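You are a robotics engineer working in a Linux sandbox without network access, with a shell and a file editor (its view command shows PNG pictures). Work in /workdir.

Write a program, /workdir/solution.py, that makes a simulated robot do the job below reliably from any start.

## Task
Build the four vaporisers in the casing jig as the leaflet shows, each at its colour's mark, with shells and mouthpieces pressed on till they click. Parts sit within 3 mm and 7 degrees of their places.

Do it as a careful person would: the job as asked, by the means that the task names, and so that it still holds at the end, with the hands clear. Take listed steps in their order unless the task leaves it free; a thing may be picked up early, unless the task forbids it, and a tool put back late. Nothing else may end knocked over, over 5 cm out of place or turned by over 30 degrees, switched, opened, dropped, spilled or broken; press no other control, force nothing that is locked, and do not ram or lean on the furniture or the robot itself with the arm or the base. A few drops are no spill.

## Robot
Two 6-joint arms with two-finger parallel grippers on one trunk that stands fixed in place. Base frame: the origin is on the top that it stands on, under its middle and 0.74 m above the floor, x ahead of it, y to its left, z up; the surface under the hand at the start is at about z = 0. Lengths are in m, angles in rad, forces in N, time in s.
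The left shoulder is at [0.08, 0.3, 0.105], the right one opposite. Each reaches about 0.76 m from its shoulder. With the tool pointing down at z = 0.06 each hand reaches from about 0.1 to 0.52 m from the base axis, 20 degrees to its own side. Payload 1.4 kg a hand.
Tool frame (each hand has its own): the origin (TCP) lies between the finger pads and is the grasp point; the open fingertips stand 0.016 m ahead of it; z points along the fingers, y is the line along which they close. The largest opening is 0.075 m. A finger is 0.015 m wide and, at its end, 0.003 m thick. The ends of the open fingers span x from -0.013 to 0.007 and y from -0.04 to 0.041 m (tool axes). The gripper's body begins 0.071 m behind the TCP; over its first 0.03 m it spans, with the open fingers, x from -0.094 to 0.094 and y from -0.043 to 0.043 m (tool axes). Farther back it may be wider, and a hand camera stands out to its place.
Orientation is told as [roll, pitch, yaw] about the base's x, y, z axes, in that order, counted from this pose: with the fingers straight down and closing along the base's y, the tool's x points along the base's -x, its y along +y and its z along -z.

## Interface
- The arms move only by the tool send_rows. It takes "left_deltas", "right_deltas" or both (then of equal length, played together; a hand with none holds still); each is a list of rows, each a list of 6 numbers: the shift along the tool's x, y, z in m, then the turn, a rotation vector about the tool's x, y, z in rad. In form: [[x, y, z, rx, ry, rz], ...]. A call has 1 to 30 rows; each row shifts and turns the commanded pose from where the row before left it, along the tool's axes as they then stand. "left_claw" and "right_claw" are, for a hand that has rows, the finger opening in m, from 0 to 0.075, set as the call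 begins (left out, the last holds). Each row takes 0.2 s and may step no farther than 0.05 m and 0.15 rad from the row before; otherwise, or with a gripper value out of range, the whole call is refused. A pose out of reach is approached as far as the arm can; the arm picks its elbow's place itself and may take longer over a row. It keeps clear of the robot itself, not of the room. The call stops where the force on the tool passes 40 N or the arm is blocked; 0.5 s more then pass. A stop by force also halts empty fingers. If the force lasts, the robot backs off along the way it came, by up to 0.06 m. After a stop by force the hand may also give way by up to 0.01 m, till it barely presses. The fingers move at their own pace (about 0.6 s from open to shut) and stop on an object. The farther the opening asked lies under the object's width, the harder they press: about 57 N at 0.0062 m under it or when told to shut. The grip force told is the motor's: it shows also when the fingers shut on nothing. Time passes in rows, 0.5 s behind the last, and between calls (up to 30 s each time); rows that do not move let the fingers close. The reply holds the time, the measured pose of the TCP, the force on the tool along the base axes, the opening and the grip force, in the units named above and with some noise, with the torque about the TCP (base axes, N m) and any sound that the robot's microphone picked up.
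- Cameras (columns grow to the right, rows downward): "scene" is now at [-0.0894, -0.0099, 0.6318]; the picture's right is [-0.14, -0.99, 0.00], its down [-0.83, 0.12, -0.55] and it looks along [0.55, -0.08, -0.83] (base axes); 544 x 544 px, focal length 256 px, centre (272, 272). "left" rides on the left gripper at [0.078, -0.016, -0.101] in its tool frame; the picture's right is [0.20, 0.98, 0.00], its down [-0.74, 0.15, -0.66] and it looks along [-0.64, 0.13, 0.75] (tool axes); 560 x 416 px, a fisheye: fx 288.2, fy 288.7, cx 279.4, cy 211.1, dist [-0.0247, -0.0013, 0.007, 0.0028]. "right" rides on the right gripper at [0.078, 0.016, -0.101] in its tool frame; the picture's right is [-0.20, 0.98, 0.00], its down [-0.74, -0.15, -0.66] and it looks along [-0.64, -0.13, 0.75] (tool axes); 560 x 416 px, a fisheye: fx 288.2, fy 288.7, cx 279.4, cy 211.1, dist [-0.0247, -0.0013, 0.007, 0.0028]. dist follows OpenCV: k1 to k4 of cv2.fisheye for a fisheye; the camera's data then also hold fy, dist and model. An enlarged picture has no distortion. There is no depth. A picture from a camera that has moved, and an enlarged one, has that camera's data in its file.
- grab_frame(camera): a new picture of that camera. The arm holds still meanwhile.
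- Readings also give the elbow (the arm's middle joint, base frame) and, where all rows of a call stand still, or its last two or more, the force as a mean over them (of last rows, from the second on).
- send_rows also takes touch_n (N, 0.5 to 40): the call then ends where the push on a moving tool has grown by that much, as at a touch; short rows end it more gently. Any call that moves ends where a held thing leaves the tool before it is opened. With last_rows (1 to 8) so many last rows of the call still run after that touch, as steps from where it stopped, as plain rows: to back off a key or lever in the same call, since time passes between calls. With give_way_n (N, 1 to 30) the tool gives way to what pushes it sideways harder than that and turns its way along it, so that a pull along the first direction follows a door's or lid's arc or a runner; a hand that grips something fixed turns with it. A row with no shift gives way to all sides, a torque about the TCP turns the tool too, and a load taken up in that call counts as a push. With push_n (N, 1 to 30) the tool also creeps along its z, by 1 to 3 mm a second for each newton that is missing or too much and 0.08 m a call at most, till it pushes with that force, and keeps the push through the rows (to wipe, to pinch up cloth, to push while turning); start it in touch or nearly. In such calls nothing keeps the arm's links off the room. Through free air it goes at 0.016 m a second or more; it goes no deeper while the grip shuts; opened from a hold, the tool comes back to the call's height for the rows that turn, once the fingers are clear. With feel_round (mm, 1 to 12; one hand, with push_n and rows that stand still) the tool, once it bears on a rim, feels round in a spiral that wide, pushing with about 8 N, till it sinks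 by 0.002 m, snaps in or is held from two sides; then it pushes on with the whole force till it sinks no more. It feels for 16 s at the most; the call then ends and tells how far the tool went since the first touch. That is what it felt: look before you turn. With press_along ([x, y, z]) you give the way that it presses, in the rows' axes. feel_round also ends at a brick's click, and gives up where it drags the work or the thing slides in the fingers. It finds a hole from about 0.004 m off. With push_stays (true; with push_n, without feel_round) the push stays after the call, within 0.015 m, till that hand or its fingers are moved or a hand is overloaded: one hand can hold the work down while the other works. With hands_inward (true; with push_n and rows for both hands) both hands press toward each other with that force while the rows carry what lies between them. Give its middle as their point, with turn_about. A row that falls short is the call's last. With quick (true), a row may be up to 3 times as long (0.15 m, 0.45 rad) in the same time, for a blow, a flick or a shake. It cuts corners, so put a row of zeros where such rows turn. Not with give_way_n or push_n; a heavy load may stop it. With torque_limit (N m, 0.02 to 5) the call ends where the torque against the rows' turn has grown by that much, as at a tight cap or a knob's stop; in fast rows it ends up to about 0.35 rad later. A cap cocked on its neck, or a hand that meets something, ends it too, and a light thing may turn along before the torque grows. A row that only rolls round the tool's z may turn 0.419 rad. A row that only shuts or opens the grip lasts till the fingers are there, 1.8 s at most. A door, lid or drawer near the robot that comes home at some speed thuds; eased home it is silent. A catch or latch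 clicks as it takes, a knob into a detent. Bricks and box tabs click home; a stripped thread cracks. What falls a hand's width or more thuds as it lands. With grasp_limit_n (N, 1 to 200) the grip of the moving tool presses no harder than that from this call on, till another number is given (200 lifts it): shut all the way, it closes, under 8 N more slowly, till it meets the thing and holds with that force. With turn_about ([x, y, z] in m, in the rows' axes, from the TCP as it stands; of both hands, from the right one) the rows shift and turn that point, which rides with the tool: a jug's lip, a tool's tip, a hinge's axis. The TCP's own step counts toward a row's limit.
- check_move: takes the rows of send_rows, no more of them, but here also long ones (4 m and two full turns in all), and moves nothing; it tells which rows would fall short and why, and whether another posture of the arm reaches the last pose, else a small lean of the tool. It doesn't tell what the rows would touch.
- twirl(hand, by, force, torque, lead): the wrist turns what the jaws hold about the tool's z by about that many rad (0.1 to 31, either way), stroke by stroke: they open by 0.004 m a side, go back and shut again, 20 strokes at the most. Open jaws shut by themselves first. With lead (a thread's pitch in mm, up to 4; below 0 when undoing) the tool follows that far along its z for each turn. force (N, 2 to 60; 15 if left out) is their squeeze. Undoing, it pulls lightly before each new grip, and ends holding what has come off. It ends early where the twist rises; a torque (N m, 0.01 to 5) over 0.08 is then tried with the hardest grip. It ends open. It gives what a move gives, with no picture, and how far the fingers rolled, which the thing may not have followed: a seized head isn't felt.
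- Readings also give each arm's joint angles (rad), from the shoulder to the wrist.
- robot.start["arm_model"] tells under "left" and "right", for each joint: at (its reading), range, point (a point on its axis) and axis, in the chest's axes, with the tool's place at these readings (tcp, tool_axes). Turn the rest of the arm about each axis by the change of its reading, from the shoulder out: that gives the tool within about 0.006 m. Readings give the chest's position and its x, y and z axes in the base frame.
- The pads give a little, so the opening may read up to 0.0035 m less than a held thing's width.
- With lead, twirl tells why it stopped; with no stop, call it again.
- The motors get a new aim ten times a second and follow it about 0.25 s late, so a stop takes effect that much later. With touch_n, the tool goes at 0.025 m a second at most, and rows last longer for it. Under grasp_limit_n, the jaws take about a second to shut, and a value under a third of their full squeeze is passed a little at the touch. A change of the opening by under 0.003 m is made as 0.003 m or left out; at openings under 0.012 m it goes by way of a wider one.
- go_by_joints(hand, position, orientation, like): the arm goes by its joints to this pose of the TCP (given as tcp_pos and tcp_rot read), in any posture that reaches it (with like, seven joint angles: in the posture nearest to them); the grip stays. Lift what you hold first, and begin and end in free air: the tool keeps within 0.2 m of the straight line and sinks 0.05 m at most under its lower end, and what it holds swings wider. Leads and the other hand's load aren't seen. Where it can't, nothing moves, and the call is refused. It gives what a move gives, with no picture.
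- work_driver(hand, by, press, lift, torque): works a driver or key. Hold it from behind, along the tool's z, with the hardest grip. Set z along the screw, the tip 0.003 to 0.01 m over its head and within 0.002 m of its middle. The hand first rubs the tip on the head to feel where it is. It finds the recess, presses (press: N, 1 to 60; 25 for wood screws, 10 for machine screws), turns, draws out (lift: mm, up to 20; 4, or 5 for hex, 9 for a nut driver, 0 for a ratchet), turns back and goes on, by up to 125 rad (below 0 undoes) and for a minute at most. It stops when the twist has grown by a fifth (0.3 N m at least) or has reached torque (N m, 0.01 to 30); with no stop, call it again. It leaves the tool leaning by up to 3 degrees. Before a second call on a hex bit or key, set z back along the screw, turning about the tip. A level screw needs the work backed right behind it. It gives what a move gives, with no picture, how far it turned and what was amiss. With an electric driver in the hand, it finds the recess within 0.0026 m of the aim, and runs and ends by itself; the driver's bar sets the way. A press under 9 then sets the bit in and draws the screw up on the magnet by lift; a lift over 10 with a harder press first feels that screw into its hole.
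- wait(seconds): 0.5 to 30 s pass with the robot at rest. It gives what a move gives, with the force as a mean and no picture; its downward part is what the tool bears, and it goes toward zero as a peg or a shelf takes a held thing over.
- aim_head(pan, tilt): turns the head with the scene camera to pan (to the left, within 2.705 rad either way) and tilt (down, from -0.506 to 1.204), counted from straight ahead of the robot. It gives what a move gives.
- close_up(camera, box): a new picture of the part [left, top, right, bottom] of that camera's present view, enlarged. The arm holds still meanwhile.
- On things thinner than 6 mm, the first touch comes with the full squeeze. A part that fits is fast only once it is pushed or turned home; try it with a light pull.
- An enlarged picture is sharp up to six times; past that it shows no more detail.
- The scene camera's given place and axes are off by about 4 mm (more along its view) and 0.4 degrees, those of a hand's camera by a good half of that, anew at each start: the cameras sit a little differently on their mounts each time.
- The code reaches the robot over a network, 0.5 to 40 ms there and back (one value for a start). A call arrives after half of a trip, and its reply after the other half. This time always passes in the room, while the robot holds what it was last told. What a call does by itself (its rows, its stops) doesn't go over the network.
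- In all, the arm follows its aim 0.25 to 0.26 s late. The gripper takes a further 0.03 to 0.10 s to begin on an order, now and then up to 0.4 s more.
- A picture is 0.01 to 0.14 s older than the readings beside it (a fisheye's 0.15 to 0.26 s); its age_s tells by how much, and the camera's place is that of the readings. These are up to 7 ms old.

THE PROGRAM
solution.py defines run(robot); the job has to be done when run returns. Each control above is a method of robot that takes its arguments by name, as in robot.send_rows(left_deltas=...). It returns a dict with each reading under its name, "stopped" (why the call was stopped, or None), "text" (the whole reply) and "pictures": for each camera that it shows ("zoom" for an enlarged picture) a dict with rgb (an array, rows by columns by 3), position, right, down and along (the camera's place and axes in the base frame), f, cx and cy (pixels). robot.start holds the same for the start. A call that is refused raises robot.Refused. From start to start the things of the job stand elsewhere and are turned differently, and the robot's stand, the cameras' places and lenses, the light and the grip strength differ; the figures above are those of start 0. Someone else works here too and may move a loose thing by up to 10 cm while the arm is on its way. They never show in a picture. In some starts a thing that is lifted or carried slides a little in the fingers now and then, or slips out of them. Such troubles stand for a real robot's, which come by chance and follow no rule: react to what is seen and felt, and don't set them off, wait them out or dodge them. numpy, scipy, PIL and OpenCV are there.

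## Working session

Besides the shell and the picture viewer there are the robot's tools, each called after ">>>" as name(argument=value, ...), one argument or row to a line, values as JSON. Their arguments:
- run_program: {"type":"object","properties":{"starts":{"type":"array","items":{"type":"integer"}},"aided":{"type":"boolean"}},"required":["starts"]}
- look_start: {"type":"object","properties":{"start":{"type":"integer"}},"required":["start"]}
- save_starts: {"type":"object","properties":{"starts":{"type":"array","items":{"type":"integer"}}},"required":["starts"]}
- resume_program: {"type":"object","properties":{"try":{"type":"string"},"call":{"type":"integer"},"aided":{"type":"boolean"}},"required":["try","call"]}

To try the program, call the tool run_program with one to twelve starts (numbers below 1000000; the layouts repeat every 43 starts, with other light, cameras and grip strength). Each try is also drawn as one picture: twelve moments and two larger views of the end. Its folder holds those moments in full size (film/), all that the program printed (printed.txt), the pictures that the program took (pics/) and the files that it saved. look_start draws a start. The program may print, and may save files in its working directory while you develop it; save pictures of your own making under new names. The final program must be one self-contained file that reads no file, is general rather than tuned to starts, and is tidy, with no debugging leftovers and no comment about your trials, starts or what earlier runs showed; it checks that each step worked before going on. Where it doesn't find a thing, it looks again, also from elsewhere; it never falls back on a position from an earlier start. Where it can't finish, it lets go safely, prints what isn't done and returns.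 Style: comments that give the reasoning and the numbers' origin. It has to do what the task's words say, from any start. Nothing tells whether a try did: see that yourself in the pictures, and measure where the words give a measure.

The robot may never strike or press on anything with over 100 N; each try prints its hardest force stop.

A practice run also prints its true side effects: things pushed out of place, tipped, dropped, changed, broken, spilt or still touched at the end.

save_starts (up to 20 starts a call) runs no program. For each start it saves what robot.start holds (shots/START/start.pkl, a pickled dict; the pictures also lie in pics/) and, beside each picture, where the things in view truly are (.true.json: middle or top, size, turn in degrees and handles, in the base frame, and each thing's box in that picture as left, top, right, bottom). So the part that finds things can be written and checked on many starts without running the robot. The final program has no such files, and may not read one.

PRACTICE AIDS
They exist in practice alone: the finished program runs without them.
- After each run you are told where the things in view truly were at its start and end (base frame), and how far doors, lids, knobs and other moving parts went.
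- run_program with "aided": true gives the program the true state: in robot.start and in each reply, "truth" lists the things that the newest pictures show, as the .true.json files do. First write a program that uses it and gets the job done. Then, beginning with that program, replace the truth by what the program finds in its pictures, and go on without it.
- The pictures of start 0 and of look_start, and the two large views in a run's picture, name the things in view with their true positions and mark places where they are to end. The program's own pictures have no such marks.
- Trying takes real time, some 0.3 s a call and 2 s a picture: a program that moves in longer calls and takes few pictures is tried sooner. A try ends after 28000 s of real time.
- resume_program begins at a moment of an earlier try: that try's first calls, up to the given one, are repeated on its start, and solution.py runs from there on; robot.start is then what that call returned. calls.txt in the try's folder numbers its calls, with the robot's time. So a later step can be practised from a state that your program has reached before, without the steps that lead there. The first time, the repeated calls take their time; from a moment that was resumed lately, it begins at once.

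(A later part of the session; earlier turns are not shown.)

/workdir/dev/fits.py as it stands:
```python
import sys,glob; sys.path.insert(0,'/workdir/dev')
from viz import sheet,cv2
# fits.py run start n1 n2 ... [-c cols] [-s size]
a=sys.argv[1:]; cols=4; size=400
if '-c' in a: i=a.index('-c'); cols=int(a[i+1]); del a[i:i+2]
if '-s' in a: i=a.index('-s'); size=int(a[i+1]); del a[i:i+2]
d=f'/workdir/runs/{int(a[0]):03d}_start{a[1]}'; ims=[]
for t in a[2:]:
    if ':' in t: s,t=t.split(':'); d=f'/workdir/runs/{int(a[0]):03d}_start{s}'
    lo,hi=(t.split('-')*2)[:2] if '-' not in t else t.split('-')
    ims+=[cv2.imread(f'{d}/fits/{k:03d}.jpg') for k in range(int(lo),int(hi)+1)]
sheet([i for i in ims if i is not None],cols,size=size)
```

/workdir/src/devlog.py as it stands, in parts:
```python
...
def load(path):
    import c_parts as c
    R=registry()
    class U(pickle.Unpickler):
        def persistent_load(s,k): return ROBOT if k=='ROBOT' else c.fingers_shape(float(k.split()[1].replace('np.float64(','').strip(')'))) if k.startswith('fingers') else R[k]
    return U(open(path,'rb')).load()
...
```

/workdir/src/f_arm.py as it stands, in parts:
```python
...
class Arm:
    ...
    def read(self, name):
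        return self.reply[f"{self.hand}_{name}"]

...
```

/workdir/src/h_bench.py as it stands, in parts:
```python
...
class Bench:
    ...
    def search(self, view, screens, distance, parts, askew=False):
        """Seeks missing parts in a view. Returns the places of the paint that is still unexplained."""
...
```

```bash
cd /workdir && sed -n 1,164p src/c_parts.py; for s in 29 92; do echo == $s; grep -n -B36 -A32 "TROUBLE the .* mouthpiece does not go home" runs/034_start$s/dev.txt | cut -c1-180; done
```

```text
from b_shape import *  # DEV

# ---------------------------------------------------------------------------
# The things of the job. Sizes are in mm, measured from their outlines in enlarged pictures.
# A part's origin is the middle of its underside as built, z up, x along its length.
# ---------------------------------------------------------------------------
BODY = (38, 24, 9)  # length, width and corner radius of cap, shell and mouthpiece
BORE = (33.9, 19.8, 7)  # the shell's inside
SPIGOT = (33.6, 19.5, 6.7)  # what cap and mouthpiece push into the shell
BOSS = (16, 9.6, 2.9)  # on top of the seal
LENGTH, BAND = 73.2, 64.5  # of the shell, and the middle of its white band


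def inset(outline, by):
    return tuple(size - k * by for size, k in zip(outline, (2, 2, 1)))


def cap_shape(paint):
    return Shape([Piece(paint, ring(0, *inset(BODY, 0.7)), ring(0.6, *BODY), ring(9.9, *BODY)),
                  Piece(paint, ring(9.9, *SPIGOT), ring(15.9, *SPIGOT), ring(17.4, *inset(SPIGOT, 1))),
                  hollow(paint, 17.4, 29, 14, 1.8, deep=1.4)])


def shell_shape(paint):
    return Shape([block(paint, 0, BAND - 2.6, *BODY), block(WHITE, BAND - 2.6, BAND + 2.6, *BODY),
                  block(paint, BAND + 2.6, LENGTH, *BODY),
                  hollow(paint, LENGTH, *BORE, deep=0.8), hollow(paint, 0, *BORE, facing=-1, deep=0.8)])


@functools.lru_cache
def open_shell(paint):
    """The shell as a tube, through whose mouth the seal can be seen."""
    rings = [ring(z, *outline)[np.arange(28) % 7 % 2 == 0] for z in (0, LENGTH) for outline in (BODY, BORE)]
    return Shape([Piece(paint, *(r[[k - 1, k]] for r in rings), rough=True) for k in range(16)], spacing=1)


def mouthpiece_shape(paint):
    root, tip = (23.6, 11.1, 5), (22.8, 10.5, 5)
    return Shape([Piece(paint, ring(0, *inset(SPIGOT, 1.1)), ring(1.1, *SPIGOT), ring(5, *SPIGOT)),
                  Piece(paint, ring(5, *BODY), ring(12.7, *BODY), ring(19.3, *root)),
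                  Piece(paint, ring(19.3, *root), ring(30.1, *tip), ring(31.5, *inset(tip, 1.4))),
                  hollow(paint, 0, 26, 13, 4, facing=-1), hollow(BLACK, 31.5, 8.1, 2.8, 1.3)])


def core_shape(_):
    """Battery towards -x, circuit board towards +x, pad and pin on top. The cell between
    battery and pad mirrors whatever is near, so it has no paint."""
    pad, battery = (31.5, 18.4, 8), (21.3, 13.1, 1.6)
    return Shape([Piece(WHITE, ring(38, *pad), ring(69.6, *pad), ring(70.5, *inset(pad, 0.9))),
                  Piece(BLUE, ring(3.4, *inset(battery, 1), x=-1.7), ring(4.4, *battery, x=-1.7),
                        ring(20.5, *battery, x=-1.7), ring(21.5, *inset(battery, 1), x=-1.7)),
                  filler(21.5, 38, 21.8, 13, 6, x=-1.1), block(BLACK, 0, 38, 1, 12.1, x=12.2),
                  block(WHITE, 70.5, 80, 2.3, 2.3, 1.1), hollow(WHITE, 70.5, 9.2, 9.2, 4.5)])


def seal_shape(_):
    return Shape([block(WHITE, 0, 2.9, 32.2, 18.4, 6.8),
                  Piece(WHITE, ring(2.9, *BOSS), ring(13.1, *BOSS), ring(13.6, *inset(BOSS, 0.5))),
                  hollow(BLACK, 13.6, 3.4, 3.4, 1.65)], spacing=1.5 * MM)


@functools.lru_cache
def squeezed_seal(axis, width):
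    """A seal that is gripped by its boss gives all over, by as much as the boss does."""
    scale = np.where(np.arange(3) == axis, min(width / MM / BOSS[axis], 1), 1)
    return Shape([piece.scaled(scale) for piece in seal_shape(WHITE).pieces], spacing=1.5 * MM)


PITCH = 62  # from nest to nest
PLATE = 6  # the jig's top
NEST = 5.9  # a nest's rim over the plate


def jig_shape():
    """x runs from the red to the purple nest, y away from the marks; z = 0 is the bench.
    The plate's sides mirror the mat, so only its top has edges."""
    pieces = [block(WHITE, PLATE - 0.1, PLATE, 263.2, 71.5, y=-6.05), filler(0, PLATE - 0.1, 263.2, 71.5, y=-6.05)]
    for k, colour in enumerate(COLOURS):
        x = (k - 1.5) * PITCH
        pieces += [block(BLACK, PLATE, PLATE + NEST, 52.1, 38.05, 4.3, x=x),
                   filler(PLATE + NEST, PLATE + NEST + 0.05, 41, 27, 10, x=x),
                   block(colour, PLATE - 0.1, PLATE + 0.05, 36, 12.9, x=x, y=-30.5)]
    return Shape(pieces, spacing=3 * MM)


JIG = jig_shape()

# Sections through a finger: z, x from, x to, inner and outer face counted from the opening.
FINGER = [(16, -7.2, 5.5, -0.1, 2.8), (-11.1, -30.9, 5.2, 0.85, 7.9), (-46, -62.3, 4.9, 3.0, 22.8),
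          (-56, -94, 4.9, 3.5, 26), (-75, -94, 4.9, 3.5, 26)]


def fingers_shape(opening):
    """The gripper as its own camera sees it, in the tool's frame."""
    pieces = [filler(-100, -71, 112, 90, x=-38)]
    for side in (1, -1):
        cuts = [np.array([(x, side * (opening / MM / 2 + y), z) for x in (x0, x1) for y in (y0, y1)]) * MM
                for z, x0, x1, y0, y1 in FINGER]
        pieces += [Piece(BLACK, *cuts[:2]), Piece(BLACK, *cuts[1:3]), Piece(MIXED, *cuts[2:], rough=True)]
    shape = Shape(pieces); shape.opening = float(opening); return shape  # DEV
    return Shape(pieces)


RACK = Shape([block(BLACK, 0, 4, 244, 40)]
             + [block(BLACK, 4, 20, 42, 28, 3, x=(k - 1.5) * PITCH) for k in range(4)], spacing=3 * MM)
LEAFLET = Shape([Piece(WHITE, ring(0, 424, 190, y=95), ring(258, 424, 4, y=152))], spacing=6 * MM)
LID_HANDLE = block(BLUE, 90, 111.3, 15.3, 55.2, 4)
LID = Shape([LID_HANDLE, filler(0, 92, 118, 200)], spacing=6 * MM)
POLE_FOOT = Shape([block(MIXED, 0, 45, 110, 110, 54)], spacing=1)
ARM_FOOT = Shape([block(MIXED, 0, 135, 72, 72, 30, x=4)], spacing=1)
UPPER_ARM = Shape([block(MIXED, 10, 300, 80, 80, 15)], spacing=1)
ARM_PLATE = Shape([block(BLACK, 0, 3, 72, 204)], spacing=1)


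class Kind:
    """A kind of part; heights are in mm, angles in degrees.

    level: the height of its underside over the jig's plate when it is built in.
    rise: how far over that it clears what it goes onto; lips: the heights at which it can catch on an edge.
    rests: the ways it may be found, as (turn from upright, how usual).
    downs: how else than upright it may be set down, as (tilt that it rests at, tilt that it is let go at, cost).
    lean: the most that the tool may lean to build it in; lever: how far beside it the wrist may then be.
    drop: it may be let fall from so far over its place. squeeze: the grip, in N.
    """

    def __init__(self, name, build, level, rise, lips, rests, downs, lean=31, lever=30, drop=0, squeeze=200, clicks=False):
        self.name, self.level, self.rise, self.lips = name, level * MM, rise * MM, np.array(lips) * MM
        self.coloured, self.symmetric = build not in (core_shape, seal_shape), build is not core_shape
        self.shapes = {paint: build(paint) for paint in (COLOURS if self.coloured else [WHITE])}
        self.centre = next(iter(self.shapes.values())).centre
        self.rests = [(np.eye(3), 1.0)] + rests
        self.ways_down = [(np.eye(3), 0.0, 0.3 * (not self.symmetric))] + [
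            (rx(sign * rest * DEG), sign * (tilt - rest) * DEG, cost) for rest, tilt, cost in downs for sign in (1, -1)]
        self.lean, self.lever, self.drop = lean * DEG, lever * MM, drop * MM
        self.squeeze, self.clicks = squeeze, clicks


def sides(turn, degrees, weight):
    return [(turn(sign * degrees * DEG), weight) for sign in (1, -1)]


# Near the bench the hand can swing through little more than 80 degrees, so a low part is
# turned up by letting it go on an edge: cap and seal fall upright from as far as 60 degrees.
FLAT_DOWNS = [(0, 15, 0.75), (0, 30, 1.5), (0, 45, 2.25)]
CAP = Kind("end cap", cap_shape, 0, NEST, [NEST], [(rx(np.pi), 0.5), (rx(90 * DEG), 0.4), (ry(90 * DEG), 0.1)],
           FLAT_DOWNS + [(90, 100, 2)], lean=50, lever=150, drop=4.5)
CORE = Kind("core", core_shape, 3, 14.4, [14.4], sides(rx, 86, 1) + sides(rx, 69, 0.9) + sides(ry, 86, 0.8)
            + sides(ry, 67, 0.9), [(86, 86, 0)], lean=60, lever=100)
SHELL = Kind("shell", shell_shape, 10, 73, [63.5, 7.4], [(rx(90 * DEG), 1), (ry(90 * DEG), 0.5), (rx(np.pi), 0.6)],
             [(90, 90, 0)], clicks=True)
SEAL = Kind("top seal", seal_shape, 73.5, 9.7, [9.7], [(rx(np.pi), 0.4), (rx(110 * DEG), 0.5), (ry(127 * DEG), 0.1)],
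            FLAT_DOWNS + [(110, 110, 2)], lever=150, drop=4.5, squeeze=10)
MOUTHPIECE = Kind("mouthpiece", mouthpiece_shape, 78.2, 8.9, [5],
                  [(rx(111 * DEG), 1), (rx(np.pi), 0.4), (ry(114 * DEG), 0.3)],
                  [(0, 12, 0.6), (0, 24, 1.2), (111, 111, 0)], clicks=True)
STEPS = (CAP, CORE, SHELL, SEAL, MOUTHPIECE)  # the leaflet's order


class Thing:
    """Something on the bench, at pose T."""

    def __init__(self, name, shape, T):
        self.name, self.shape, self.T = name, shape, T
== 29
846- 983 1457    peck 5 (0.1 -0.8 7.2)mm (-0.0 -0.1 0.2)deg [0.8 1.7 6.9]
847- 984 1459       sink 3.0 (-0.7 -2.1 -1.7)mm (-0.1 0.1 0.1)deg [ 1.  -0.9  8.3]
848- 984 1459    lowered True lip 5.0 (-2.3 -0.0 5.3)mm (0.1 0.1 0.1)deg [ 1.  -0.9  8.3]
849- 986 1463    jig (-0.1 0.1 -0.0)mm (-0.1 0.1 0.1)deg sd (0.1 0.2 0.4)mm (0.2 0.2 0.1)deg
850- 986 1464    still 0.70 0.59 35 moved 0.66 0.54 32 (-0.2 -0.2 -1.0)mm (0.5 -0.3 -0.4)deg
851- 986 1464    in hand (0.1 -0.5 0.1)mm (0.9 0.3 -0.3)deg step (0.2 -0.0 -0.0)mm (0.2 0.3 0.3)deg sharp 0.59
852- 986 1464    base (0.7 0.1 -0.0)mm (0.0 1.3 -1.2)deg
853- 986 1464    #151 aim sup 1.00 n 211 sup 0.70 n 188 sup 0.46 n 181
854- 988 1467    peck 6 (2.3 -0.1 7.1)mm (-0.1 0.1 0.0)deg [0.7 1.  5.9]
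855- 989 1468       sink 3.0 (-1.6 -3.6 -1.7)mm (-0.7 0.2 0.1)deg [-1.7 -4.3  4.4]
856- 989 1468    lowered True lip 5.0 (-1.7 1.4 5.3)mm (0.2 0.7 0.1)deg [-1.7 -4.3  4.4]
857- 993 1476    peck 7 (-2.6 0.7 7.0)mm (0.1 0.1 -0.1)deg [1.5 0.2 6.1]
858- 994 1478       sink 3.0 (-1.0 -1.0 -1.8)mm (-0.2 0.2 -0.0)deg [-0.2 -1.7  6.5]
859- 994 1478    lowered True lip 5.0 (-3.4 1.6 5.1)mm (0.2 0.2 -0.0)deg [-0.2 -1.7  6.5]
860- 996 1482    jig (0.4 -0.1 -0.0)mm (-0.0 0.1 -0.1)deg sd (0.1 0.2 0.4)mm (0.2 0.2 0.1)deg
861- 996 1483    still 0.71 0.58 34 moved 0.57 0.36 14 (-1.1 -3.9 -0.8)mm (-0.6 0.8 -0.7)deg
862- 996 1483    in hand (-0.3 -0.5 0.4)mm (0.7 0.1 -0.2)deg step (-0.2 -0.0 0.2)mm (0.1 0.1 0.4)deg sharp 0.58
863- 996 1483    base (0.5 0.5 0.2)mm (-0.2 1.2 -1.5)deg
864- 996 1483    #152 aim sup 0.98 n 212 sup 0.71 n 185 sup 0.47 n 183
865-1000 1489    peck 8 (-0.3 2.4 6.4)mm (0.1 0.0 -0.1)deg [1.3 0.6 5. ]
866-1001 1491       sink 3.0 (-1.6 -2.9 -2.2)mm (-0.3 0.2 -0.1)deg [ 0.1 -1.2  7.6]
867-1001 1491    lowered True lip 5.0 (-1.7 2.8 4.8)mm (0.2 0.3 -0.1)deg [ 0.1 -1.2  7.6]
868-1004 1498    peck 9 (-1.7 -1.1 7.0)mm (-0.0 0.0 -0.1)deg [ 0.9 -0.4  5. ]
869-1005 1500       sink 3.0 (-0.4 -0.9 -1.5)mm (-0.0 -0.0 0.0)deg [0.3 1.1 7.5]
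870-1005 1500    lowered True lip 5.0 (-2.3 -0.5 5.5)mm (-0.0 0.0 0.0)deg [0.3 1.1 7.5]
871-1007 1504    jig (0.4 -0.2 0.1)mm (-0.0 0.0 -0.1)deg sd (0.1 0.2 0.4)mm (0.2 0.2 0.1)deg
872-1007 1505    still 0.79 0.59 34 moved 0.48 0.36 14 (0.0 -1.1 4.0)mm (-7.8 1.6 0.2)deg
873-1007 1505    in hand (-0.8 -0.4 0.6)mm (0.6 -0.4 0.3)deg step (-0.6 0.1 0.5)mm (-0.1 -0.4 0.9)deg sharp 0.59
874-1007 1505    base (0.7 -0.3 -0.5)mm (0.2 1.3 -0.9)deg
875-1007 1505    #153 aim sup 0.98 n 214 sup 0.79 n 183 sup 0.42 n 178
876-1010 1511    peck 10 (1.7 -1.4 7.5)mm (0.0 -0.1 0.2)deg [-1.  -3.2  1.9]
877-1012 1512       sink 3.0 (-1.4 -0.9 -1.3)mm (-0.2 -0.0 -0.3)deg [1.1 0.5 6.8]
878-1012 1512    lowered True lip 5.0 (0.0 -0.0 5.7)mm (-0.0 0.2 -0.3)deg [1.1 0.5 6.8]
879-1014 1516    peck 11 (-1.4 1.3 6.9)mm (0.1 0.1 -0.0)deg [2.1 2.1 3.9]
880-1015 1518       sink 3.0 (-0.1 -0.6 -2.1)mm (0.1 0.0 -0.0)deg [0.6 0.5 6.8]
881-1015 1518    lowered True lip 5.0 (-1.6 1.5 4.9)mm (0.0 -0.1 -0.0)deg [0.6 0.5 6.8]
882:1018 1523 TROUBLE the red mouthpiece does not go home
883-1018 1525 REPLAN red mouthpiece right cost 1.8 width 10 height 27 lean 12 via tilt 0 at [ 190. -110.]
884-1018 1527    carry 14 rows, top 251
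885-1024 1532    in hand (-0.5 -0.3 0.4)mm (0.6 -0.4 0.5)deg step (-0.3 0.2 0.3)mm (-0.1 -0.4 1.1)deg sharp 0.79
886-1024 1532    #154 held sup 0.92 n 183
887-1024 1532    CK 877 over place red mouthpiece 342 MB
888-1026 1534       sink 2.0 (0.0 0.3 -2.0)mm (0.0 0.1 0.1)deg [-0.6 -0.4  0.1]
889-1027 1535       sink 3.5 (-0.9 0.6 -3.0)mm (-0.1 0.0 0.3)deg [ 0.2 -0.4  0.6]
890-1028 1536       sink 5.0 (-0.2 -0.3 -4.1)mm (-0.1 0.1 0.1)deg [0.7 0.2 0.4]
891-1029 1537       sink 6.5 (0.0 -0.1 -5.1)mm (-0.1 0.1 -0.0)deg [-0.7 -0.5  3.2]
892-1032 1541    #155 red mouthpiece sup 0.91 n 228
893-1032 1541    sharp 0.78 surprise 1.4 (-1.1 0.0 -1.1)mm (-0.2 -0.2 0.2)deg
894-1037 1550 jig support 0.9881387830323326
895-1037 1550 rack 0.9353897735365924 (0.0 0.2 -0.2)mm (0.0 -0.0 0.0)deg
896-1037 1550 leaflet 1.0 (-0.7 0.3 -0.7)mm (0.0 0.0 -0.0)deg
897-1037 1551 lid 1.0 (2.2 3.9 0.1)mm (0.0 -0.0 -0.8)deg
898-1042 1556    jig (-0.2 0.1 -0.1)mm (-0.0 0.0 0.0)deg sd (0.1 0.1 0.5)mm (0.2 0.2 0.1)deg
899-1042 1556    #156 built sup 1.00 n 200 sup 0.70 n 144
900-1042 1556    built (-1.0 0.0 0.5)mm (0.1 0.6 1.7)deg mark 0.00 []
901-1042 1556    #157 scene; missing []
902-1042 1556    CK 901 stock 342 MB
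903-1042 1563 MOVE red mouthpiece left cost 0.2 width 10 height 27 lean 12 final
904-1056 1574    #158 red mouthpiece sup 0.92 n 228
905-1056 1574    sharp 0.79 surprise 1.7 (-1.2 -0.5 -0.7)mm (0.0 0.2 0.4)deg
906-1058 1575    closing (-0.5 -0.1 -0.7)mm (-0.0 -0.4 0.1)deg [-0.1  1.6 -0.4]
907-1059 1576    width 9.4 of 10.4 50.3 [ 0.82 -1.51  1.52]
908-1061 1579    in hand (-1.2 -0.1 -0.0)mm (-0.1 -0.4 -0.3)deg step (-1.2 -0.1 -0.0)mm (-0.1 -0.4 -0.3)deg sharp 0.81
909-1061 1579    #159 held sup 0.95 n 181
910-1061 1580    carry 9 rows, top 227
911-1064 1583    CK 913 hover red mouthpiece 342 MB
912-1064 1584    jig (-0.4 0.0 -0.1)mm (0.0 0.0 -0.1)deg sd (0.1 0.3 0.4)mm (0.1 0.2 0.0)deg
913-1064 1584    in hand (-1.1 -0.5 -0.1)mm (0.9 -0.2 -0.1)deg step (0.0 -0.4 -0.1)mm (1.0 0.1 0.3)deg sharp 0.71
914-1064 1584    base (0.4 0.6 -0.9)mm (-0.1 -0.2 1.7)deg
== 92
872-1009 1555       sink 3.5 (-0.6 -0.1 -3.1)mm (-0.0 0.1 -0.0)deg [-1.   0.3  0.3]
873-1010 1555       sink 5.0 (-0.4 -0.2 -3.4)mm (-0.0 0.1 -0.0)deg [0.1 0.6 2.6]
874-1013 1560    #160 purple mouthpiece sup 0.77 n 256
875-1013 1560    sharp 0.63 surprise 1.2 (0.4 1.2 -0.7)mm (-0.1 -0.5 0.7)deg
876-1013 1571 MOVE purple mouthpiece right cost 0.3 width 10 height 27 lean 12 final
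877-1024 1579    #161 purple mouthpiece sup 0.89 n 229
878-1024 1579    sharp 0.76 surprise 1.9 (1.6 -2.1 -0.3)mm (0.3 0.2 -0.1)deg
879-1026 1580    closing (0.1 -0.5 -0.1)mm (0.1 -0.1 0.2)deg [-0.5 -1.9  0.3]
880-1027 1581    width 9.6 of 10.4 51.0 [-0.1  -0.32  0.15]
881-1028 1584    in hand (-0.4 -0.2 -0.1)mm (0.1 -0.6 0.2)deg step (-0.4 -0.2 -0.1)mm (0.1 -0.6 0.2)deg sharp 0.73
882-1028 1584    #162 held sup 0.90 n 188
883-1028 1584    carry 10 rows, top 176
884-1032 1588    CK 833 hover purple mouthpiece 316 MB
885-1032 1589    jig (-0.1 0.0 0.2)mm (0.0 0.0 -0.0)deg sd (0.1 0.3 0.4)mm (0.1 0.2 0.0)deg
886-1032 1589    in hand (-0.4 -0.0 -0.0)mm (-0.2 -0.5 0.4)deg step (-0.0 0.2 0.0)mm (-0.3 0.0 0.2)deg sharp 0.62
887-1032 1589    base (0.0 0.1 0.2)mm (-0.3 -0.3 -1.8)deg
888-1032 1589    #163 aim sup 0.99 n 374 sup 0.80 n 190 sup 0.88 n 259
889-1033 1592    jig (-0.2 0.1 0.2)mm (0.0 0.0 0.0)deg sd (0.1 0.3 0.4)mm (0.1 0.2 0.0)deg
890-1033 1592    in hand (-0.4 0.1 -0.0)mm (-0.5 -0.6 0.0)deg step (-0.0 0.1 0.0)mm (-0.3 -0.0 -0.4)deg sharp 0.60
891-1033 1592    base (0.0 0.1 -0.2)mm (-0.5 -0.3 -1.8)deg
892-1033 1592    #164 aim sup 0.99 n 363 sup 0.82 n 190 sup 0.85 n 199
893-1036 1595    peck 0 (-0.2 0.0 6.4)mm (-0.1 -0.2 -0.0)deg [0.8 0.9 1. ]
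894-1037 1596       sink 3.0 (-0.5 0.0 -3.8)mm (-0.1 0.2 -0.0)deg [1.  0.4 0.3]
895-1038 1598       sink 4.5 (-0.6 -0.5 -4.4)mm (-0.2 0.2 -0.2)deg [0.3 0.4 0.8]
896-1039 1599       sink 6.0 (-0.9 -0.4 -4.6)mm (-0.2 0.1 -0.0)deg [0.5 0.1 4.4]
897-1039 1599    lowered True lip 5.0 (0.5 -1.0 2.4)mm (-0.1 -0.2 -0.0)deg [0.5 0.1 4.4]
898-1040 1600       press (-1.5 -1.9 1.6)mm (0.0 0.0 0.0)deg [ 0.4 -0.5  8.3] []
899-1041 1602       press (-2.0 -5.4 0.9)mm (0.0 0.0 0.0)deg [ 0.2 -1.8 10.6] []
900-1042 1603       press (-2.4 -6.8 0.4)mm (0.0 0.0 0.0)deg [-0.4 -0.6 15.8] []
901-1043 1606       press (-2.4 -6.7 -0.1)mm (0.0 0.0 0.0)deg [ 0.2 -0.1 20.5] []
902-1044 1608       press (-1.8 -7.7 -1.1)mm (0.0 0.0 0.0)deg [-1.2 -0.2 24. ] []
903-1046 1610       press (-3.5 -8.2 -2.9)mm (0.0 0.0 0.0)deg [-0.7 -0.3 24.7] []
904-1047 1612       press (-4.1 -7.8 -4.9)mm (0.0 0.0 0.0)deg [ 0.8  0.8 26.1] []
905-1048 1614       press (-3.5 -8.4 -5.7)mm (0.0 0.0 0.0)deg [ 1.4  1.3 28. ] []
906-1049 1616       press (-3.4 -8.3 -6.3)mm (0.0 0.0 0.0)deg [ 1.3  2.3 33.4] []
907-1050 1618       press (-3.7 -7.7 -6.7)mm (0.0 0.0 0.0)deg [-0.6  2.1 36.7] []
908:1054 1623 TROUBLE the purple mouthpiece does not go home
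909-1058 1631 jig support 0.9759900678369321
910-1058 1632 rack 0.9312882845709086 (0.5 -0.0 -0.2)mm (-0.0 -0.0 -0.0)deg
911-1058 1632 leaflet 1.0 (-1.3 0.3 -0.6)mm (-0.0 0.0 -0.0)deg
912-1058 1632 lid 0.9946777999764738 (0.0 1.4 -0.0)mm (0.0 -0.0 0.1)deg
913-1064 1636    jig (0.2 -0.2 -0.1)mm (0.0 -0.1 -0.0)deg sd (0.1 0.1 0.5)mm (0.2 0.2 0.1)deg
914-1064 1637    #165 built sup 0.99 n 227 sup 0.86 n 206
915-1064 1637    built (0.2 -0.3 -0.7)mm (0.3 0.1 0.5)deg mark 0.00 []
916-1064 1637    #166 scene; missing []
917-1064 1637    CK 870 stock 316 MB
918-1064 1648 MOVE purple mouthpiece left cost 0.5 width 10 height 27 lean 12 final
919-1075 1655    #167 purple mouthpiece sup 0.90 n 220
920-1075 1655    sharp 0.77 surprise 1.1 (0.2 -0.3 -0.6)mm (-0.1 0.2 0.4)deg
921-1077 1657    closing (-0.3 0.1 0.2)mm (0.2 0.2 0.0)deg [-0.3 -0.1  0.9]
922-1078 1658    width 9.6 of 10.4 50.8 [ 0.37 -0.16  1.15]
923-1078 1658    CK 876 hover purple mouthpiece 316 MB
924-1078 1659    jig (-0.3 -0.4 0.0)mm (0.0 0.0 -0.0)deg sd (0.1 0.1 0.4)mm (0.2 0.2 0.1)deg
925-1078 1659    in hand (-0.9 -0.1 -0.8)mm (0.3 -0.1 -0.3)deg step (-0.9 -0.1 -0.8)mm (0.3 -0.1 -0.3)deg sharp 0.68
926-1078 1659    base (-0.2 0.4 -0.5)mm (0.1 -0.0 0.5)deg
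927-1078 1659    #168 aim sup 0.99 n 218 sup 0.89 n 175 sup 0.89 n 173
928-1080 1661       sink 2.0 (-0.1 0.2 -0.7)mm (-0.2 -0.0 -0.1)deg [ 1.  -1.7  5.5]
929-1080 1661    lowered True lip 5.0 (0.2 0.1 -0.4)mm (-0.2 0.0 -0.7)deg [ 1.  -1.7  5.5]
930-1081 1664       press (-0.1 0.3 -1.0)mm (0.0 0.0 0.0)deg [1.4 0.1 8.6] []
931-1082 1666       press (-0.1 0.0 -1.9)mm (0.0 0.0 0.0)deg [-0.9  1.  11. ] []
932-1083 1668       press (-0.1 0.1 -2.5)mm (0.0 0.0 0.0)deg [ 1.1 -0.3 17.1] []
933-1084 1670    ! heard: snap
934-1084 1670       press (-0.2 0.2 -4.1)mm (0.0 0.0 0.0)deg [ 0.2 -0.7 19.6] ['snap']
935-1088 1676    jig (0.4 0.2 -0.2)mm (0.0 0.0 0.1)deg sd (0.1 0.1 0.4)mm (0.2 0.2 0.1)deg
936-1088 1676    #169 built sup 1.00 n 225 sup 0.89 n 222
937-1088 1676    built (0.1 -0.2 -0.7)mm (-0.1 0.3 2.0)deg mark 0.00 []
938-1088 1676    CK 886 built purple mouthpiece 316 MB
939-1088 1683 MOVE red mouthpiece left cost 3.9 width 38 height 9 lean 60 via tilt 24 at [239. 304.]
940-1097 1690    #170 red mouthpiece sup 0.94 n 215
```

```bash
cd /workdir && grep -n "sounds\|clicked" src/*.py | cut -c1-170; python3 - <<'E'
import glob,re,numpy as np,pickle
ok=[];bad=[]
for f in sorted(glob.glob('runs/03[0-4]_start*/dev.txt')):
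    L=open(f).read().split('\n'); cur=[]; mv=''; low=''
    for i,l in enumerate(L):
        if 'MOVE' in l or 'REPLAN' in l: mv=l
        if 'lowered' in l: low=l
        m=re.search(r'press \(([-\d. ]+)\)mm.*\[([-\d. ]+)\] \[(.*)\]',l)
        if m: cur.append((np.array(m[1].split(),float),np.array(m[2].split(),float),'snap' in m[3]))
        elif cur and 'heard' not in l:
            (ok if cur[-1][2] else bad).append((f,mv,low,cur)); cur=[]
for kind in ('shell','mouthpiece'):
    d=np.array([np.hypot(*c[-1][0][:2]) for f,mv,low,c in ok if kind in mv]); F=np.array([c[-1][1][2] for f,mv,low,c in ok if kind in mv])
    print(kind,len(d),'drift pct',np.percentile(d,[50,75,90,97,100]).round(1),'force',np.percentile(F,[0,10,50,90,100]).round(1))
print('bad',len(bad))
for f,mv,low,c in bad: print(f[5:17],mv[10:75],'|',low[13:80],'|',[tuple(x[0].tolist()) for x in c[::3]],c[-1][1][2])
print('big drift ok')
for f,mv,low,c in ok:
    if np.hypot(*c[-1][0][:2])>3.5: print(f[5:17],mv[10:75],'|',low[13:70],'|',[tuple(x[0].tolist()) for x in c[::2]],c[-1][1][2])
R=pickle.load(open('runs/034_start89/replies.pkl','rb')); print(type(R),len(R))
E
grep -n "def \|class " src/devlog.py
```

```text
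src/c_parts.py:182:        self.clicked = False
src/f_arm.py:119:        self.sounds, self.calibrated = [], False
src/f_arm.py:228:            self.sounds += [word for word in ("snap", "click", "thud") if word in text]
src/g_plan.py:361:        # Fingers that hold a mouthpiece by its body land on the shell's rim before it has clicked.
src/h_bench.py:217:            part.clicked = False
src/i_hands.py:168:        part.T, part.doubt, part.clicked = move.rest, spread([2.5, 2.5, 0.7], [1, 1, 4]), False
src/i_hands.py:278:            if "snap" in arm.sounds or arm.force[2] > 34 or arm.bear(point, 4):
src/i_hands.py:280:            dev.say("      press", dev.six(gap(pose(arm.carried[:3, :3], point), arm.carried)), arm.force.round(1), arm.sounds)  # DEV
src/i_hands.py:281:        return "snap" in arm.sounds
src/i_hands.py:336:            arm.sounds = []
src/i_hands.py:351:        part.clicked = kind.clicks
src/i_hands.py:391:            if part.clicked or not kind.clicks:
src/i_hands.py:403:            part.T, part.doubt, part.clicked = fit.world, spread(1.5, 2), False
shell 143 drift pct [0.9 1.2 1.6 1.9 2.4] force [11.1 14.2 16.6 19.4 21.2]
mouthpiece 139 drift pct [0.9 1.3 1.6 1.8 2.2] force [11.5 14.6 16.9 19.9 23. ]
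bad 4
032_start56/ MOVE purple mouthpiece right cost 0.4 width 10 height 27 lean 12  | lowered True lip 5.0 (1.8 -0.5 2.3)mm (0.2 0.0 -0.2)deg [ 0.  -0.5  | [(-1.1, -3.1, 1.6), (-2.4, -5.0, 0.3), (-5.3, -5.6, -2.9), (-5.0, -5.0, -4.0)] 35.6
034_start89/ MOVE purple mouthpiece right cost 0.6 width 10 height 27 lean 12  | lowered True lip 5.0 (3.5 -1.9 1.1)mm (0.1 -1.0 -0.1)deg [ 0.2  0.3 | [(-2.0, -3.8, 0.8), (-2.9, -4.6, -1.0), (-4.6, -4.0, -4.1)] 33.8
034_start89/ MOVE purple mouthpiece right cost 2.1 width 23 height 24 lean 12  | lowered True lip 5.0 (-0.1 0.2 -0.4)mm (-0.2 -0.3 0.2)deg [1.7 0.3  | [(-0.1, -0.1, -0.9), (-0.2, -0.6, -2.7), (-2.7, 0.2, -6.1)] 36.5
034_start92/ MOVE purple mouthpiece right cost 0.3 width 10 height 27 lean 12  | lowered True lip 5.0 (0.5 -1.0 2.4)mm (-0.1 -0.2 -0.0)deg [0.5 0.1  | [(-1.5, -1.9, 1.6), (-2.4, -6.7, -0.1), (-4.1, -7.8, -4.9), (-3.7, -7.7, -6.7)] 36.7
big drift ok
<class 'tuple'> 4
6:class OverTime(BaseException): pass
7:class Proxy:
8:    def __init__(s,robot): s._r=robot; s.start=robot.start; s.Refused=robot.Refused
9:    def __getattr__(s,name):
11:        def call(**k):
17:def begin(robot):
21:def say(*a):
23:def reply(arm):
27:def six(d): return '(%s)mm (%s)deg'%(' '.join('%.1f'%(x*1e3) for x in d[:3]),' '.join('%.1f'%np.degrees(x) for x in d[3:]))
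28:def registry():
34:def _view(pic,gains,C):
37:def dump(obj,path):
40:    class P(pickle.Pickler):
41:        def persistent_id(s,o):
45:        def reducer_override(s,o):
50:def load(path):
53:    class U(pickle.Unpickler):
54:        def persistent_load(s,k): return ROBOT if k=='ROBOT' else c.fingers_shape(float(k.split()[1].replace('np.float64(','').strip(')'))) if k.startswith('fingers') else R[k]
56:def checkpoint(tag,*state):
58:def resume():
61:def picture(view): return np.ascontiguousarray(np.clip(view.image*125,0,255).astype('u1')[...,::-1])
62:def overlay(im,fits):
69:def fit(view,fits,tag):
78:def scene(view,parts,*more):
88:def start_number(): return int(re.search(r'start(\d+)',os.getcwd()).group(1))
89:def choose(job): return [job.nests[k] for k in CFG.get('NESTS',{}).get(start_number(),range(4))]
90:def truth(name=''):
93:def own(A,B):
97:def move(m,tag):
99:def trouble(t,job):
103:def versus(arm,tag):
```

```bash
cd /workdir && grep -n -A45 "MOVE red mouthpiece right cost 0" runs/034_start29/dev.txt | head -60 | cut -c1-170; cat src/devlog.py | sed -n 1,60p
```

```text
"""Development logging; not part of the solution."""
import os, pickle, time, re, sys, io
import numpy as np, cv2
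np.set_printoptions(precision=2, suppress=True, linewidth=200)
ON=False; n=0; clock=0.0; T0=time.time(); file=None; CFG={}; calls=0; ROBOT=None
class OverTime(BaseException): pass
class Proxy:
    def __init__(s,robot): s._r=robot; s.start=robot.start; s.Refused=robot.Refused
    def __getattr__(s,name):
        f=getattr(s._r,name)
        def call(**k):
            global calls,clock
            if time.time()-T0>CFG['LIMIT']: raise OverTime()
            r=f(**k); calls+=1; clock=r.get('clock',clock); s.last=r
            return r
        return call
def begin(robot):
    global ON,file,ROBOT
    ON=True; file=open('dev.txt','w'); os.makedirs('fits',exist_ok=True)
    exec(open('/workdir/dev/cfg.py').read(),CFG); ROBOT=Proxy(robot); return ROBOT
def say(*a):
    if ON: print('%4.0f %4.0f'%(clock,time.time()-T0),*a,file=file,flush=True)
def reply(arm):
    for l in arm.reply['text'].split('\n'):
        if not re.match(r'(left|right)[_ ](tcp|ft|mean|gripper|grasp|joint|elbow)|clock|chest|head|stops so far',l): say('   !',l[:260])
    if ON: pickle.dump((calls,arm.hand,arm.aim,{k:v for k,v in arm.reply.items() if k not in('pictures','truth')}),open('replies.pkl','ab'))
def six(d): return '(%s)mm (%s)deg'%(' '.join('%.1f'%(x*1e3) for x in d[:3]),' '.join('%.1f'%np.degrees(x) for x in d[3:]))
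def registry():
    import c_parts as c
    R={k:getattr(c,k) for k in dir(c) if isinstance(getattr(c,k),(c.Shape,c.Kind))}
    for k,kind in list(R.items()):
        if isinstance(kind,c.Kind): R.update({f'{k}.{p}':s for p,s in kind.shapes.items()})
    return R
def _view(pic,gains,C):
    from d_view import View
    return View(pic,gains,C)
def dump(obj,path):
    import c_parts as c, d_view
    names={id(v):k for k,v in registry().items()}
    class P(pickle.Pickler):
        def persistent_id(s,o):
            if id(o) in names: return names[id(o)]
            if isinstance(o,Proxy): return 'ROBOT'
            if isinstance(o,c.Shape) and hasattr(o,'opening'): return 'fingers %r'%o.opening
        def reducer_override(s,o):
            if isinstance(o,d_view.View): return _view,(*o.made_of,o.C)
            if isinstance(o,d_view.Outline): return int,()
            return NotImplemented
    with open(path,'wb') as f: P(f).dump(obj)
def load(path):
    import c_parts as c
    R=registry()
    class U(pickle.Unpickler):
        def persistent_load(s,k): return ROBOT if k=='ROBOT' else c.fingers_shape(float(k.split()[1].replace('np.float64(','').strip(')'))) if k.startswith('fingers') else R[k]
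    return U(open(path,'rb')).load()
def checkpoint(tag,*state):
    if ON and CFG.get('CHECK',1) and ROBOT is not None: dump(state,'ck%04d.pkl'%calls); say('   CK',calls,tag,'%d MB'%(__import__('resource').getrusage(0).ru_maxrss/1024))
def resume():
    global calls
    calls=int(re.search(r'ck(\d+)',CFG['RESUME']).group(1)); return load('/workdir/runs/'+CFG['RESUME'])
```

```bash
cd /workdir && sed -n 795,848p runs/034_start29/dev.txt | cut -c1-170; python3 dev/fits.py 034 29 147-152; ls dev
```

```text
 935 1366    jig (0.3 -0.0 -0.0)mm (-0.0 0.0 -0.0)deg sd (0.1 0.2 0.4)mm (0.1 0.2 0.0)deg
 935 1366    #143 built sup 0.99 n 353 sup 0.87 n 222
 935 1366    built (0.2 -0.0 -1.0)mm (-0.1 0.1 0.5)deg mark 0.00 []
 935 1366    CK 784 built yellow mouthpiece 342 MB
 935 1376 MOVE red mouthpiece right cost 1.0 width 10 height 27 lean 12 final
 942 1381    #144 red mouthpiece sup 0.92 n 226
 942 1381    sharp 0.80 surprise 1.1 (0.6 -0.2 -0.9)mm (-0.1 -0.2 -1.6)deg
 945 1383    closing (-0.3 -0.2 -0.4)mm (0.1 0.2 -0.4)deg [-0.5 -0.2  0.1]
 946 1384    width 9.4 of 10.4 50.1 [-0.4   0.27  0.4 ]
 948 1388    in hand (-0.6 -0.2 0.4)mm (0.1 -0.5 0.1)deg step (-0.6 -0.2 0.4)mm (0.1 -0.5 0.1)deg sharp 0.75
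 948 1388    #145 held sup 0.90 n 183
 948 1389    carry 14 rows, top 231
 952 1394    CK 795 hover red mouthpiece 342 MB
 952 1396    jig (-0.8 0.2 0.8)mm (0.0 0.1 0.2)deg sd (0.1 0.2 0.5)mm (0.2 0.2 0.1)deg
 952 1396    in hand (-0.7 -0.0 0.6)mm (-0.1 -0.3 0.8)deg step (-0.1 0.2 0.2)mm (-0.2 0.2 0.7)deg sharp 0.65
 952 1396    base (0.1 0.9 -0.2)mm (-0.7 0.4 -1.4)deg
 952 1396    #146 aim sup 0.99 n 189 sup 0.87 n 184 sup 0.94 n 242
 953 1399    jig (0.2 0.9 0.3)mm (-0.0 0.0 0.1)deg sd (0.1 0.1 0.4)mm (0.2 0.2 0.1)deg
 953 1399    in hand (-0.6 -0.3 0.4)mm (0.3 -0.2 -0.2)deg step (0.1 -0.3 -0.1)mm (0.4 0.1 -1.0)deg sharp 0.73
 953 1400    base (-0.4 0.7 -0.4)mm (-0.3 -0.5 -1.3)deg
 953 1400    #147 aim sup 1.00 n 272 sup 0.88 n 184 sup 0.89 n 95
 957 1406    peck 0 (0.2 -0.8 7.0)mm (0.0 -0.2 -0.1)deg [-0.7 -2.4  3.4]
 958 1408       sink 3.0 (-0.0 -0.9 -1.6)mm (-0.2 0.2 -0.0)deg [ 0.1 -1.9  8.2]
 958 1408    lowered True lip 5.0 (-1.0 0.2 5.4)mm (0.2 0.2 -0.0)deg [ 0.1 -1.9  8.2]
 960 1412    jig (0.1 1.0 -0.1)mm (-0.0 0.1 0.1)deg sd (0.1 0.2 0.4)mm (0.2 0.2 0.1)deg
 960 1412    still 0.78 0.63 38 moved 0.72 0.58 37 (-0.3 -0.3 -1.1)mm (0.9 -0.1 -0.7)deg
 960 1412    in hand (-0.2 -0.5 0.2)mm (0.7 -0.1 -0.5)deg step (0.3 -0.2 -0.3)mm (0.4 0.2 -0.3)deg sharp 0.63
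 960 1413    base (0.2 0.1 -0.7)mm (-0.1 0.5 -1.4)deg
 960 1413    #148 aim sup 0.99 n 211 sup 0.78 n 183 sup 0.46 n 184
 961 1415    peck 1 (0.2 -0.4 7.5)mm (-0.0 -0.3 -0.5)deg [1.1 0.3 7. ]
 962 1416       sink 3.0 (-1.1 -1.7 -1.1)mm (-0.0 0.1 -0.2)deg [ 0.6 -1.1  6.9]
 962 1416    lowered True lip 5.0 (-1.7 1.2 5.9)mm (0.1 0.0 -0.2)deg [ 0.6 -1.1  6.9]
 964 1421    jig (0.4 0.1 -0.2)mm (-0.0 0.1 -0.0)deg sd (0.1 0.2 0.4)mm (0.2 0.2 0.1)deg
 964 1422    still 0.77 0.63 39 moved 0.70 0.49 27 (-0.8 -1.4 -3.9)mm (3.7 -1.2 -0.8)deg
 964 1422    in hand (-0.2 -0.5 0.1)mm (0.7 -0.0 -0.6)deg step (0.1 -0.0 -0.0)mm (-0.0 0.0 -0.1)deg sharp 0.63
 964 1422    base (0.5 0.4 -0.2)mm (-0.2 0.8 -1.4)deg
 964 1422    #149 aim sup 0.99 n 214 sup 0.77 n 184 sup 0.47 n 179
 968 1428    peck 2 (2.4 -2.6 7.1)mm (-0.3 -0.1 -0.1)deg [-2.  -3.8  3.8]
 969 1430       sink 3.0 (1.4 -0.2 -1.6)mm (-0.1 -0.2 -0.1)deg [0.7 0.7 8.5]
 969 1430    lowered True lip 5.0 (0.9 -1.7 5.4)mm (-0.2 0.1 -0.1)deg [0.7 0.7 8.5]
 971 1434    peck 3 (-0.9 0.8 7.5)mm (0.4 -0.2 -0.1)deg [1.1 1.2 5.8]
 972 1436       sink 3.0 (-1.8 -2.9 -1.7)mm (-0.3 0.6 -0.1)deg [0.  0.5 7.5]
 972 1436    lowered True lip 5.0 (-4.3 2.5 5.3)mm (0.7 0.3 -0.1)deg [0.  0.5 7.5]
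 974 1442    jig (-0.1 0.0 -0.2)mm (-0.1 0.1 0.0)deg sd (0.1 0.2 0.4)mm (0.2 0.2 0.1)deg
 974 1442    still 0.75 0.62 38 moved 0.71 0.44 21 (-0.8 -2.1 -3.2)mm (4.8 -1.0 -0.9)deg
 974 1442    in hand (0.0 -0.5 0.1)mm (0.8 0.4 -0.4)deg step (0.2 -0.0 -0.1)mm (0.1 0.4 0.2)deg sharp 0.62
 974 1442    base (0.4 0.2 -0.1)mm (-0.0 1.0 -1.4)deg
 974 1442    #150 aim sup 0.99 n 215 sup 0.75 n 187 sup 0.48 n 169
 978 1448    peck 4 (0.1 1.3 7.0)mm (0.1 -0.2 0.1)deg [1.4 1.2 7.1]
 979 1450       sink 3.0 (-1.8 -3.0 -1.7)mm (-0.4 0.2 0.0)deg [ 1.  -0.9  8.9]
 979 1450    lowered True lip 5.0 (-3.0 3.0 5.3)mm (0.2 0.3 0.0)deg [ 1.  -0.9  8.9]
 983 1457    peck 5 (0.1 -0.8 7.2)mm (-0.0 -0.1 0.2)deg [0.8 1.7 6.9]
 984 1459       sink 3.0 (-0.7 -2.1 -1.7)mm (-0.1 0.1 0.1)deg [ 1.  -0.9  8.3]
 984 1459    lowered True lip 5.0 (-2.3 -0.0 5.3)mm (0.1 0.1 0.1)deg [ 1.  -0.9  8.3]
__pycache__
body.py
build.py
builtcore.py
calfit.py
cfg.py
detfeat.py
dettest.py
ed.py
errfit.py
exp.py
exp_body.py
exp_fresh.py
exp_go.py
exp_lean.py
exp_mouth.py
exp_oracle.py
exp_servo.py
exp_stiff.py
exp_stock.py
exp_tow.py
fits.py
guard.py
guardfit.py
guardfit2.py
guardtest.py
handsearch.py
heldset.py
heldtest.py
hyst.py
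jigfit.py
jigobs.pkl
kin.py
lashfit.py
lashfit2.py
mkjig.py
mkobs.py
models.py
mos.py
obs.py
oracle.py
painttest.py
partfit.py
plantest.py
reachmap.py
refit.py
rep.py
resttest.py
scenetest.py
scn.py
servo.py
shapefit.py
stats.py
stub.py
viz.py
why.py
why2.py
whynot.py
```

View /tmp/m.png

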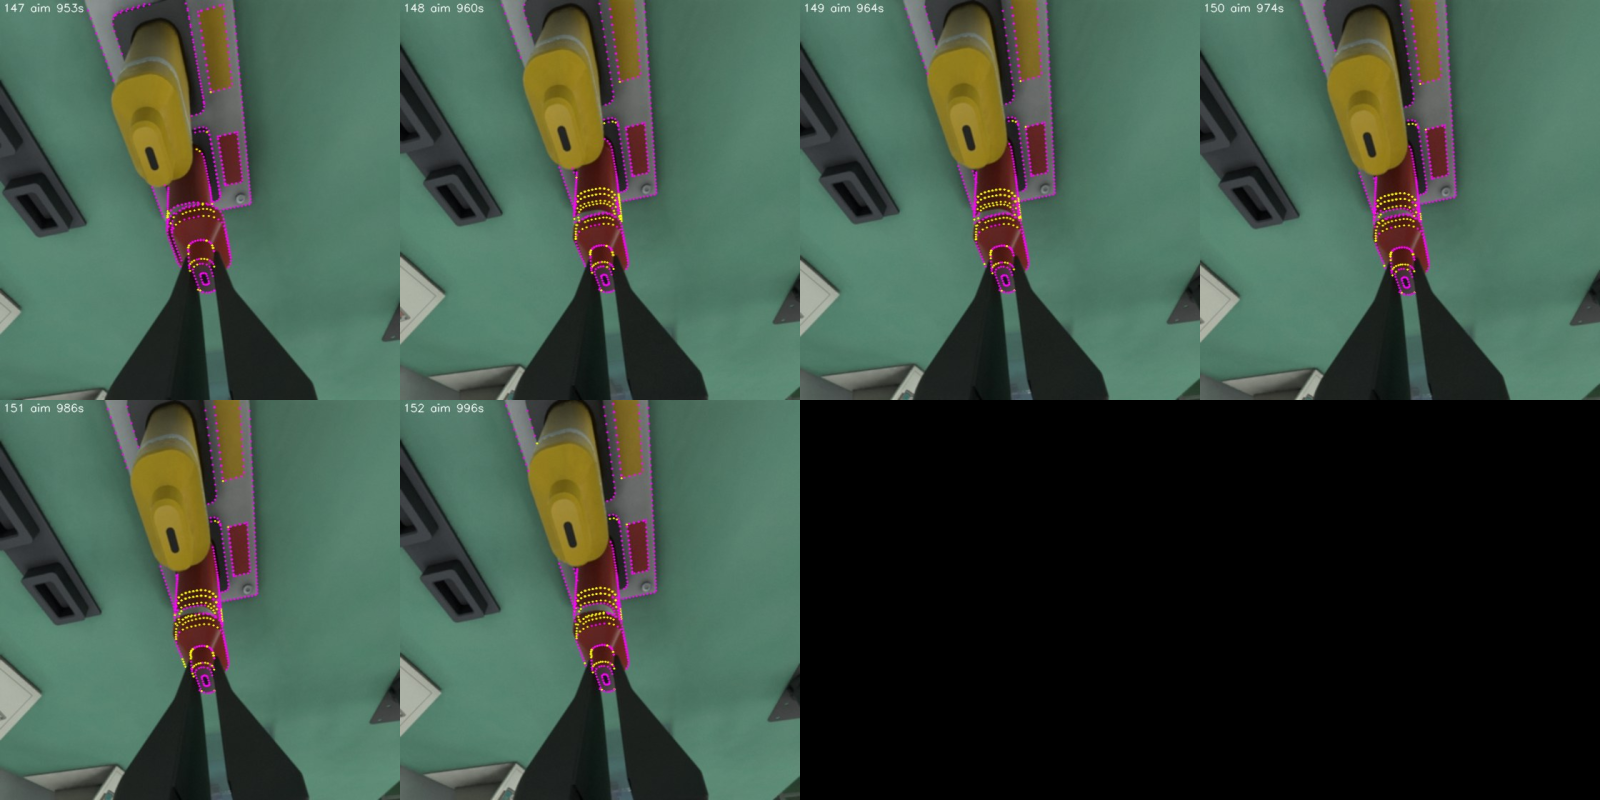

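```bash
cd /workdir && cat dev/fits.py; cat dev/exp_go.py; sed -n 60,109p src/devlog.py
```

```text
import sys,glob; sys.path.insert(0,'/workdir/dev')
from viz import sheet,cv2
# fits.py run start n1 n2 ... [-c cols] [-s size]
a=sys.argv[1:]; cols=4; size=400
if '-c' in a: i=a.index('-c'); cols=int(a[i+1]); del a[i:i+2]
if '-s' in a: i=a.index('-s'); size=int(a[i+1]); del a[i:i+2]
d=f'/workdir/runs/{int(a[0]):03d}_start{a[1]}'; ims=[]
for t in a[2:]:
    if ':' in t: s,t=t.split(':'); d=f'/workdir/runs/{int(a[0]):03d}_start{s}'
    lo,hi=(t.split('-')*2)[:2] if '-' not in t else t.split('-')
    ims+=[cv2.imread(f'{d}/fits/{k:03d}.jpg') for k in range(int(lo),int(hi)+1)]
sheet([i for i in ims if i is not None],cols,size=size)
from j_job import *
def run(job,*_):
    job.work(); job.close()
    calls=int(re.search(r'ck(\d+)',CFG['RESUME']).group(1)); return load('/workdir/runs/'+CFG['RESUME'])
def picture(view): return np.ascontiguousarray(np.clip(view.image*125,0,255).astype('u1')[...,::-1])
def overlay(im,fits):
    for f in fits:
        if hasattr(f,'outline') and f.count:
            f.outline.move(f.T)
            for (u,v),m,g in zip(f.outline.uv,f.miss,f.found):
                cv2.circle(im,(int(u*16),int(v*16)),14,(255,0,255) if g>.5 and abs(m)<2 else (0,255,255),-1,cv2.LINE_AA,4)
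    return im
def fit(view,fits,tag):
    global n
    if not ON: return
    fits=fits if isinstance(fits,(list,tuple)) else [fits]
    im=overlay(picture(view),fits)
    n+=1; cv2.putText(im,'%d %s %.0fs'%(n,tag,clock),(4,16),0,0.5,(255,255,255),1,cv2.LINE_AA)
    cv2.imwrite('fits/%03d.jpg'%n,im,[1,88])
    dump((tag,view,fits),'fits/%03d.pkl'%n)
    say('   #%d'%n,tag,' '.join('sup %.2f n %d'%(f.support,f.count) for f in fits))
def scene(view,parts,*more):
    if not ON: return
    global n
    from d_view import Outline,inv
    im=picture(view)
    for p in parts:
        if p.T is not None:
            for u,v in Outline(view,p.shape,inv(view.C)@p.T,most=60).uv: cv2.circle(im,(int(u*16),int(v*16)),14,(255,0,255),-1,cv2.LINE_AA,4)
    n+=1; cv2.imwrite('fits/%03d.jpg'%n,im,[1,88]); dump(('scene',view,parts,*more),'fits/%03d.pkl'%n)
    say('   #%d scene; missing'%n,[p.name for p in parts if p.T is None])
def start_number(): return int(re.search(r'start(\d+)',os.getcwd()).group(1))
def choose(job): return [job.nests[k] for k in CFG.get('NESTS',{}).get(start_number(),range(4))]
def truth(name=''):
    """aided runs: what the newest pictures show"""
    return [(t['name'],t['centre'],t.get('tilt'),t.get('yaw')) for t in ROBOT.last.get('truth') or [] if name in t['name']][:2]
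def own(A,B):
    """B seen from A, in A's axes"""
    from a_geom import gap,turn6
    return six(turn6(A[:3,:3].T)@gap(A,B))
def move(m,tag):
    say(tag,m.part.name,m.arm.hand,"cost %.1f width %.0f height %.0f lean %.0f"%(m.cost,m.width*1e3,m.height*1e3,np.degrees(np.arccos(np.clip(-m.G[2,2],-1,1)))),"final" if m.rest is None else "via tilt %.0f at %s"%(np.degrees(np.arccos(np.clip(m.target[2,2],-1,1))),(m.rest[:2,3]*1e3).round()))
def trouble(t,job):
    import traceback
    say('TROUBLE',t)
    if type(t).__name__!='Trouble': say(traceback.format_exc())
def versus(arm,tag):
    """aided: the held part as reckoned, and truly"""
    from a_geom import apply
    if arm.held.kind.name not in CFG.get('VERSUS',()): return
    T=arm.tool@arm.in_hand; c=apply(T,arm.held.shape.centre); v=arm.look(apply(T,arm.held.shape.corners),0.02); fit(v,[],tag)
    t=min(ROBOT.last.get('truth') or [],key=lambda t:np.linalg.norm(np.array(t['centre'])-c),default=None)
    if t: say('   versus',tag,(c*1e3).round(1),'tilt %.1f'%np.degrees(np.arccos(T[2,2])),'true',t['centre'],t.get('tilt'))
```

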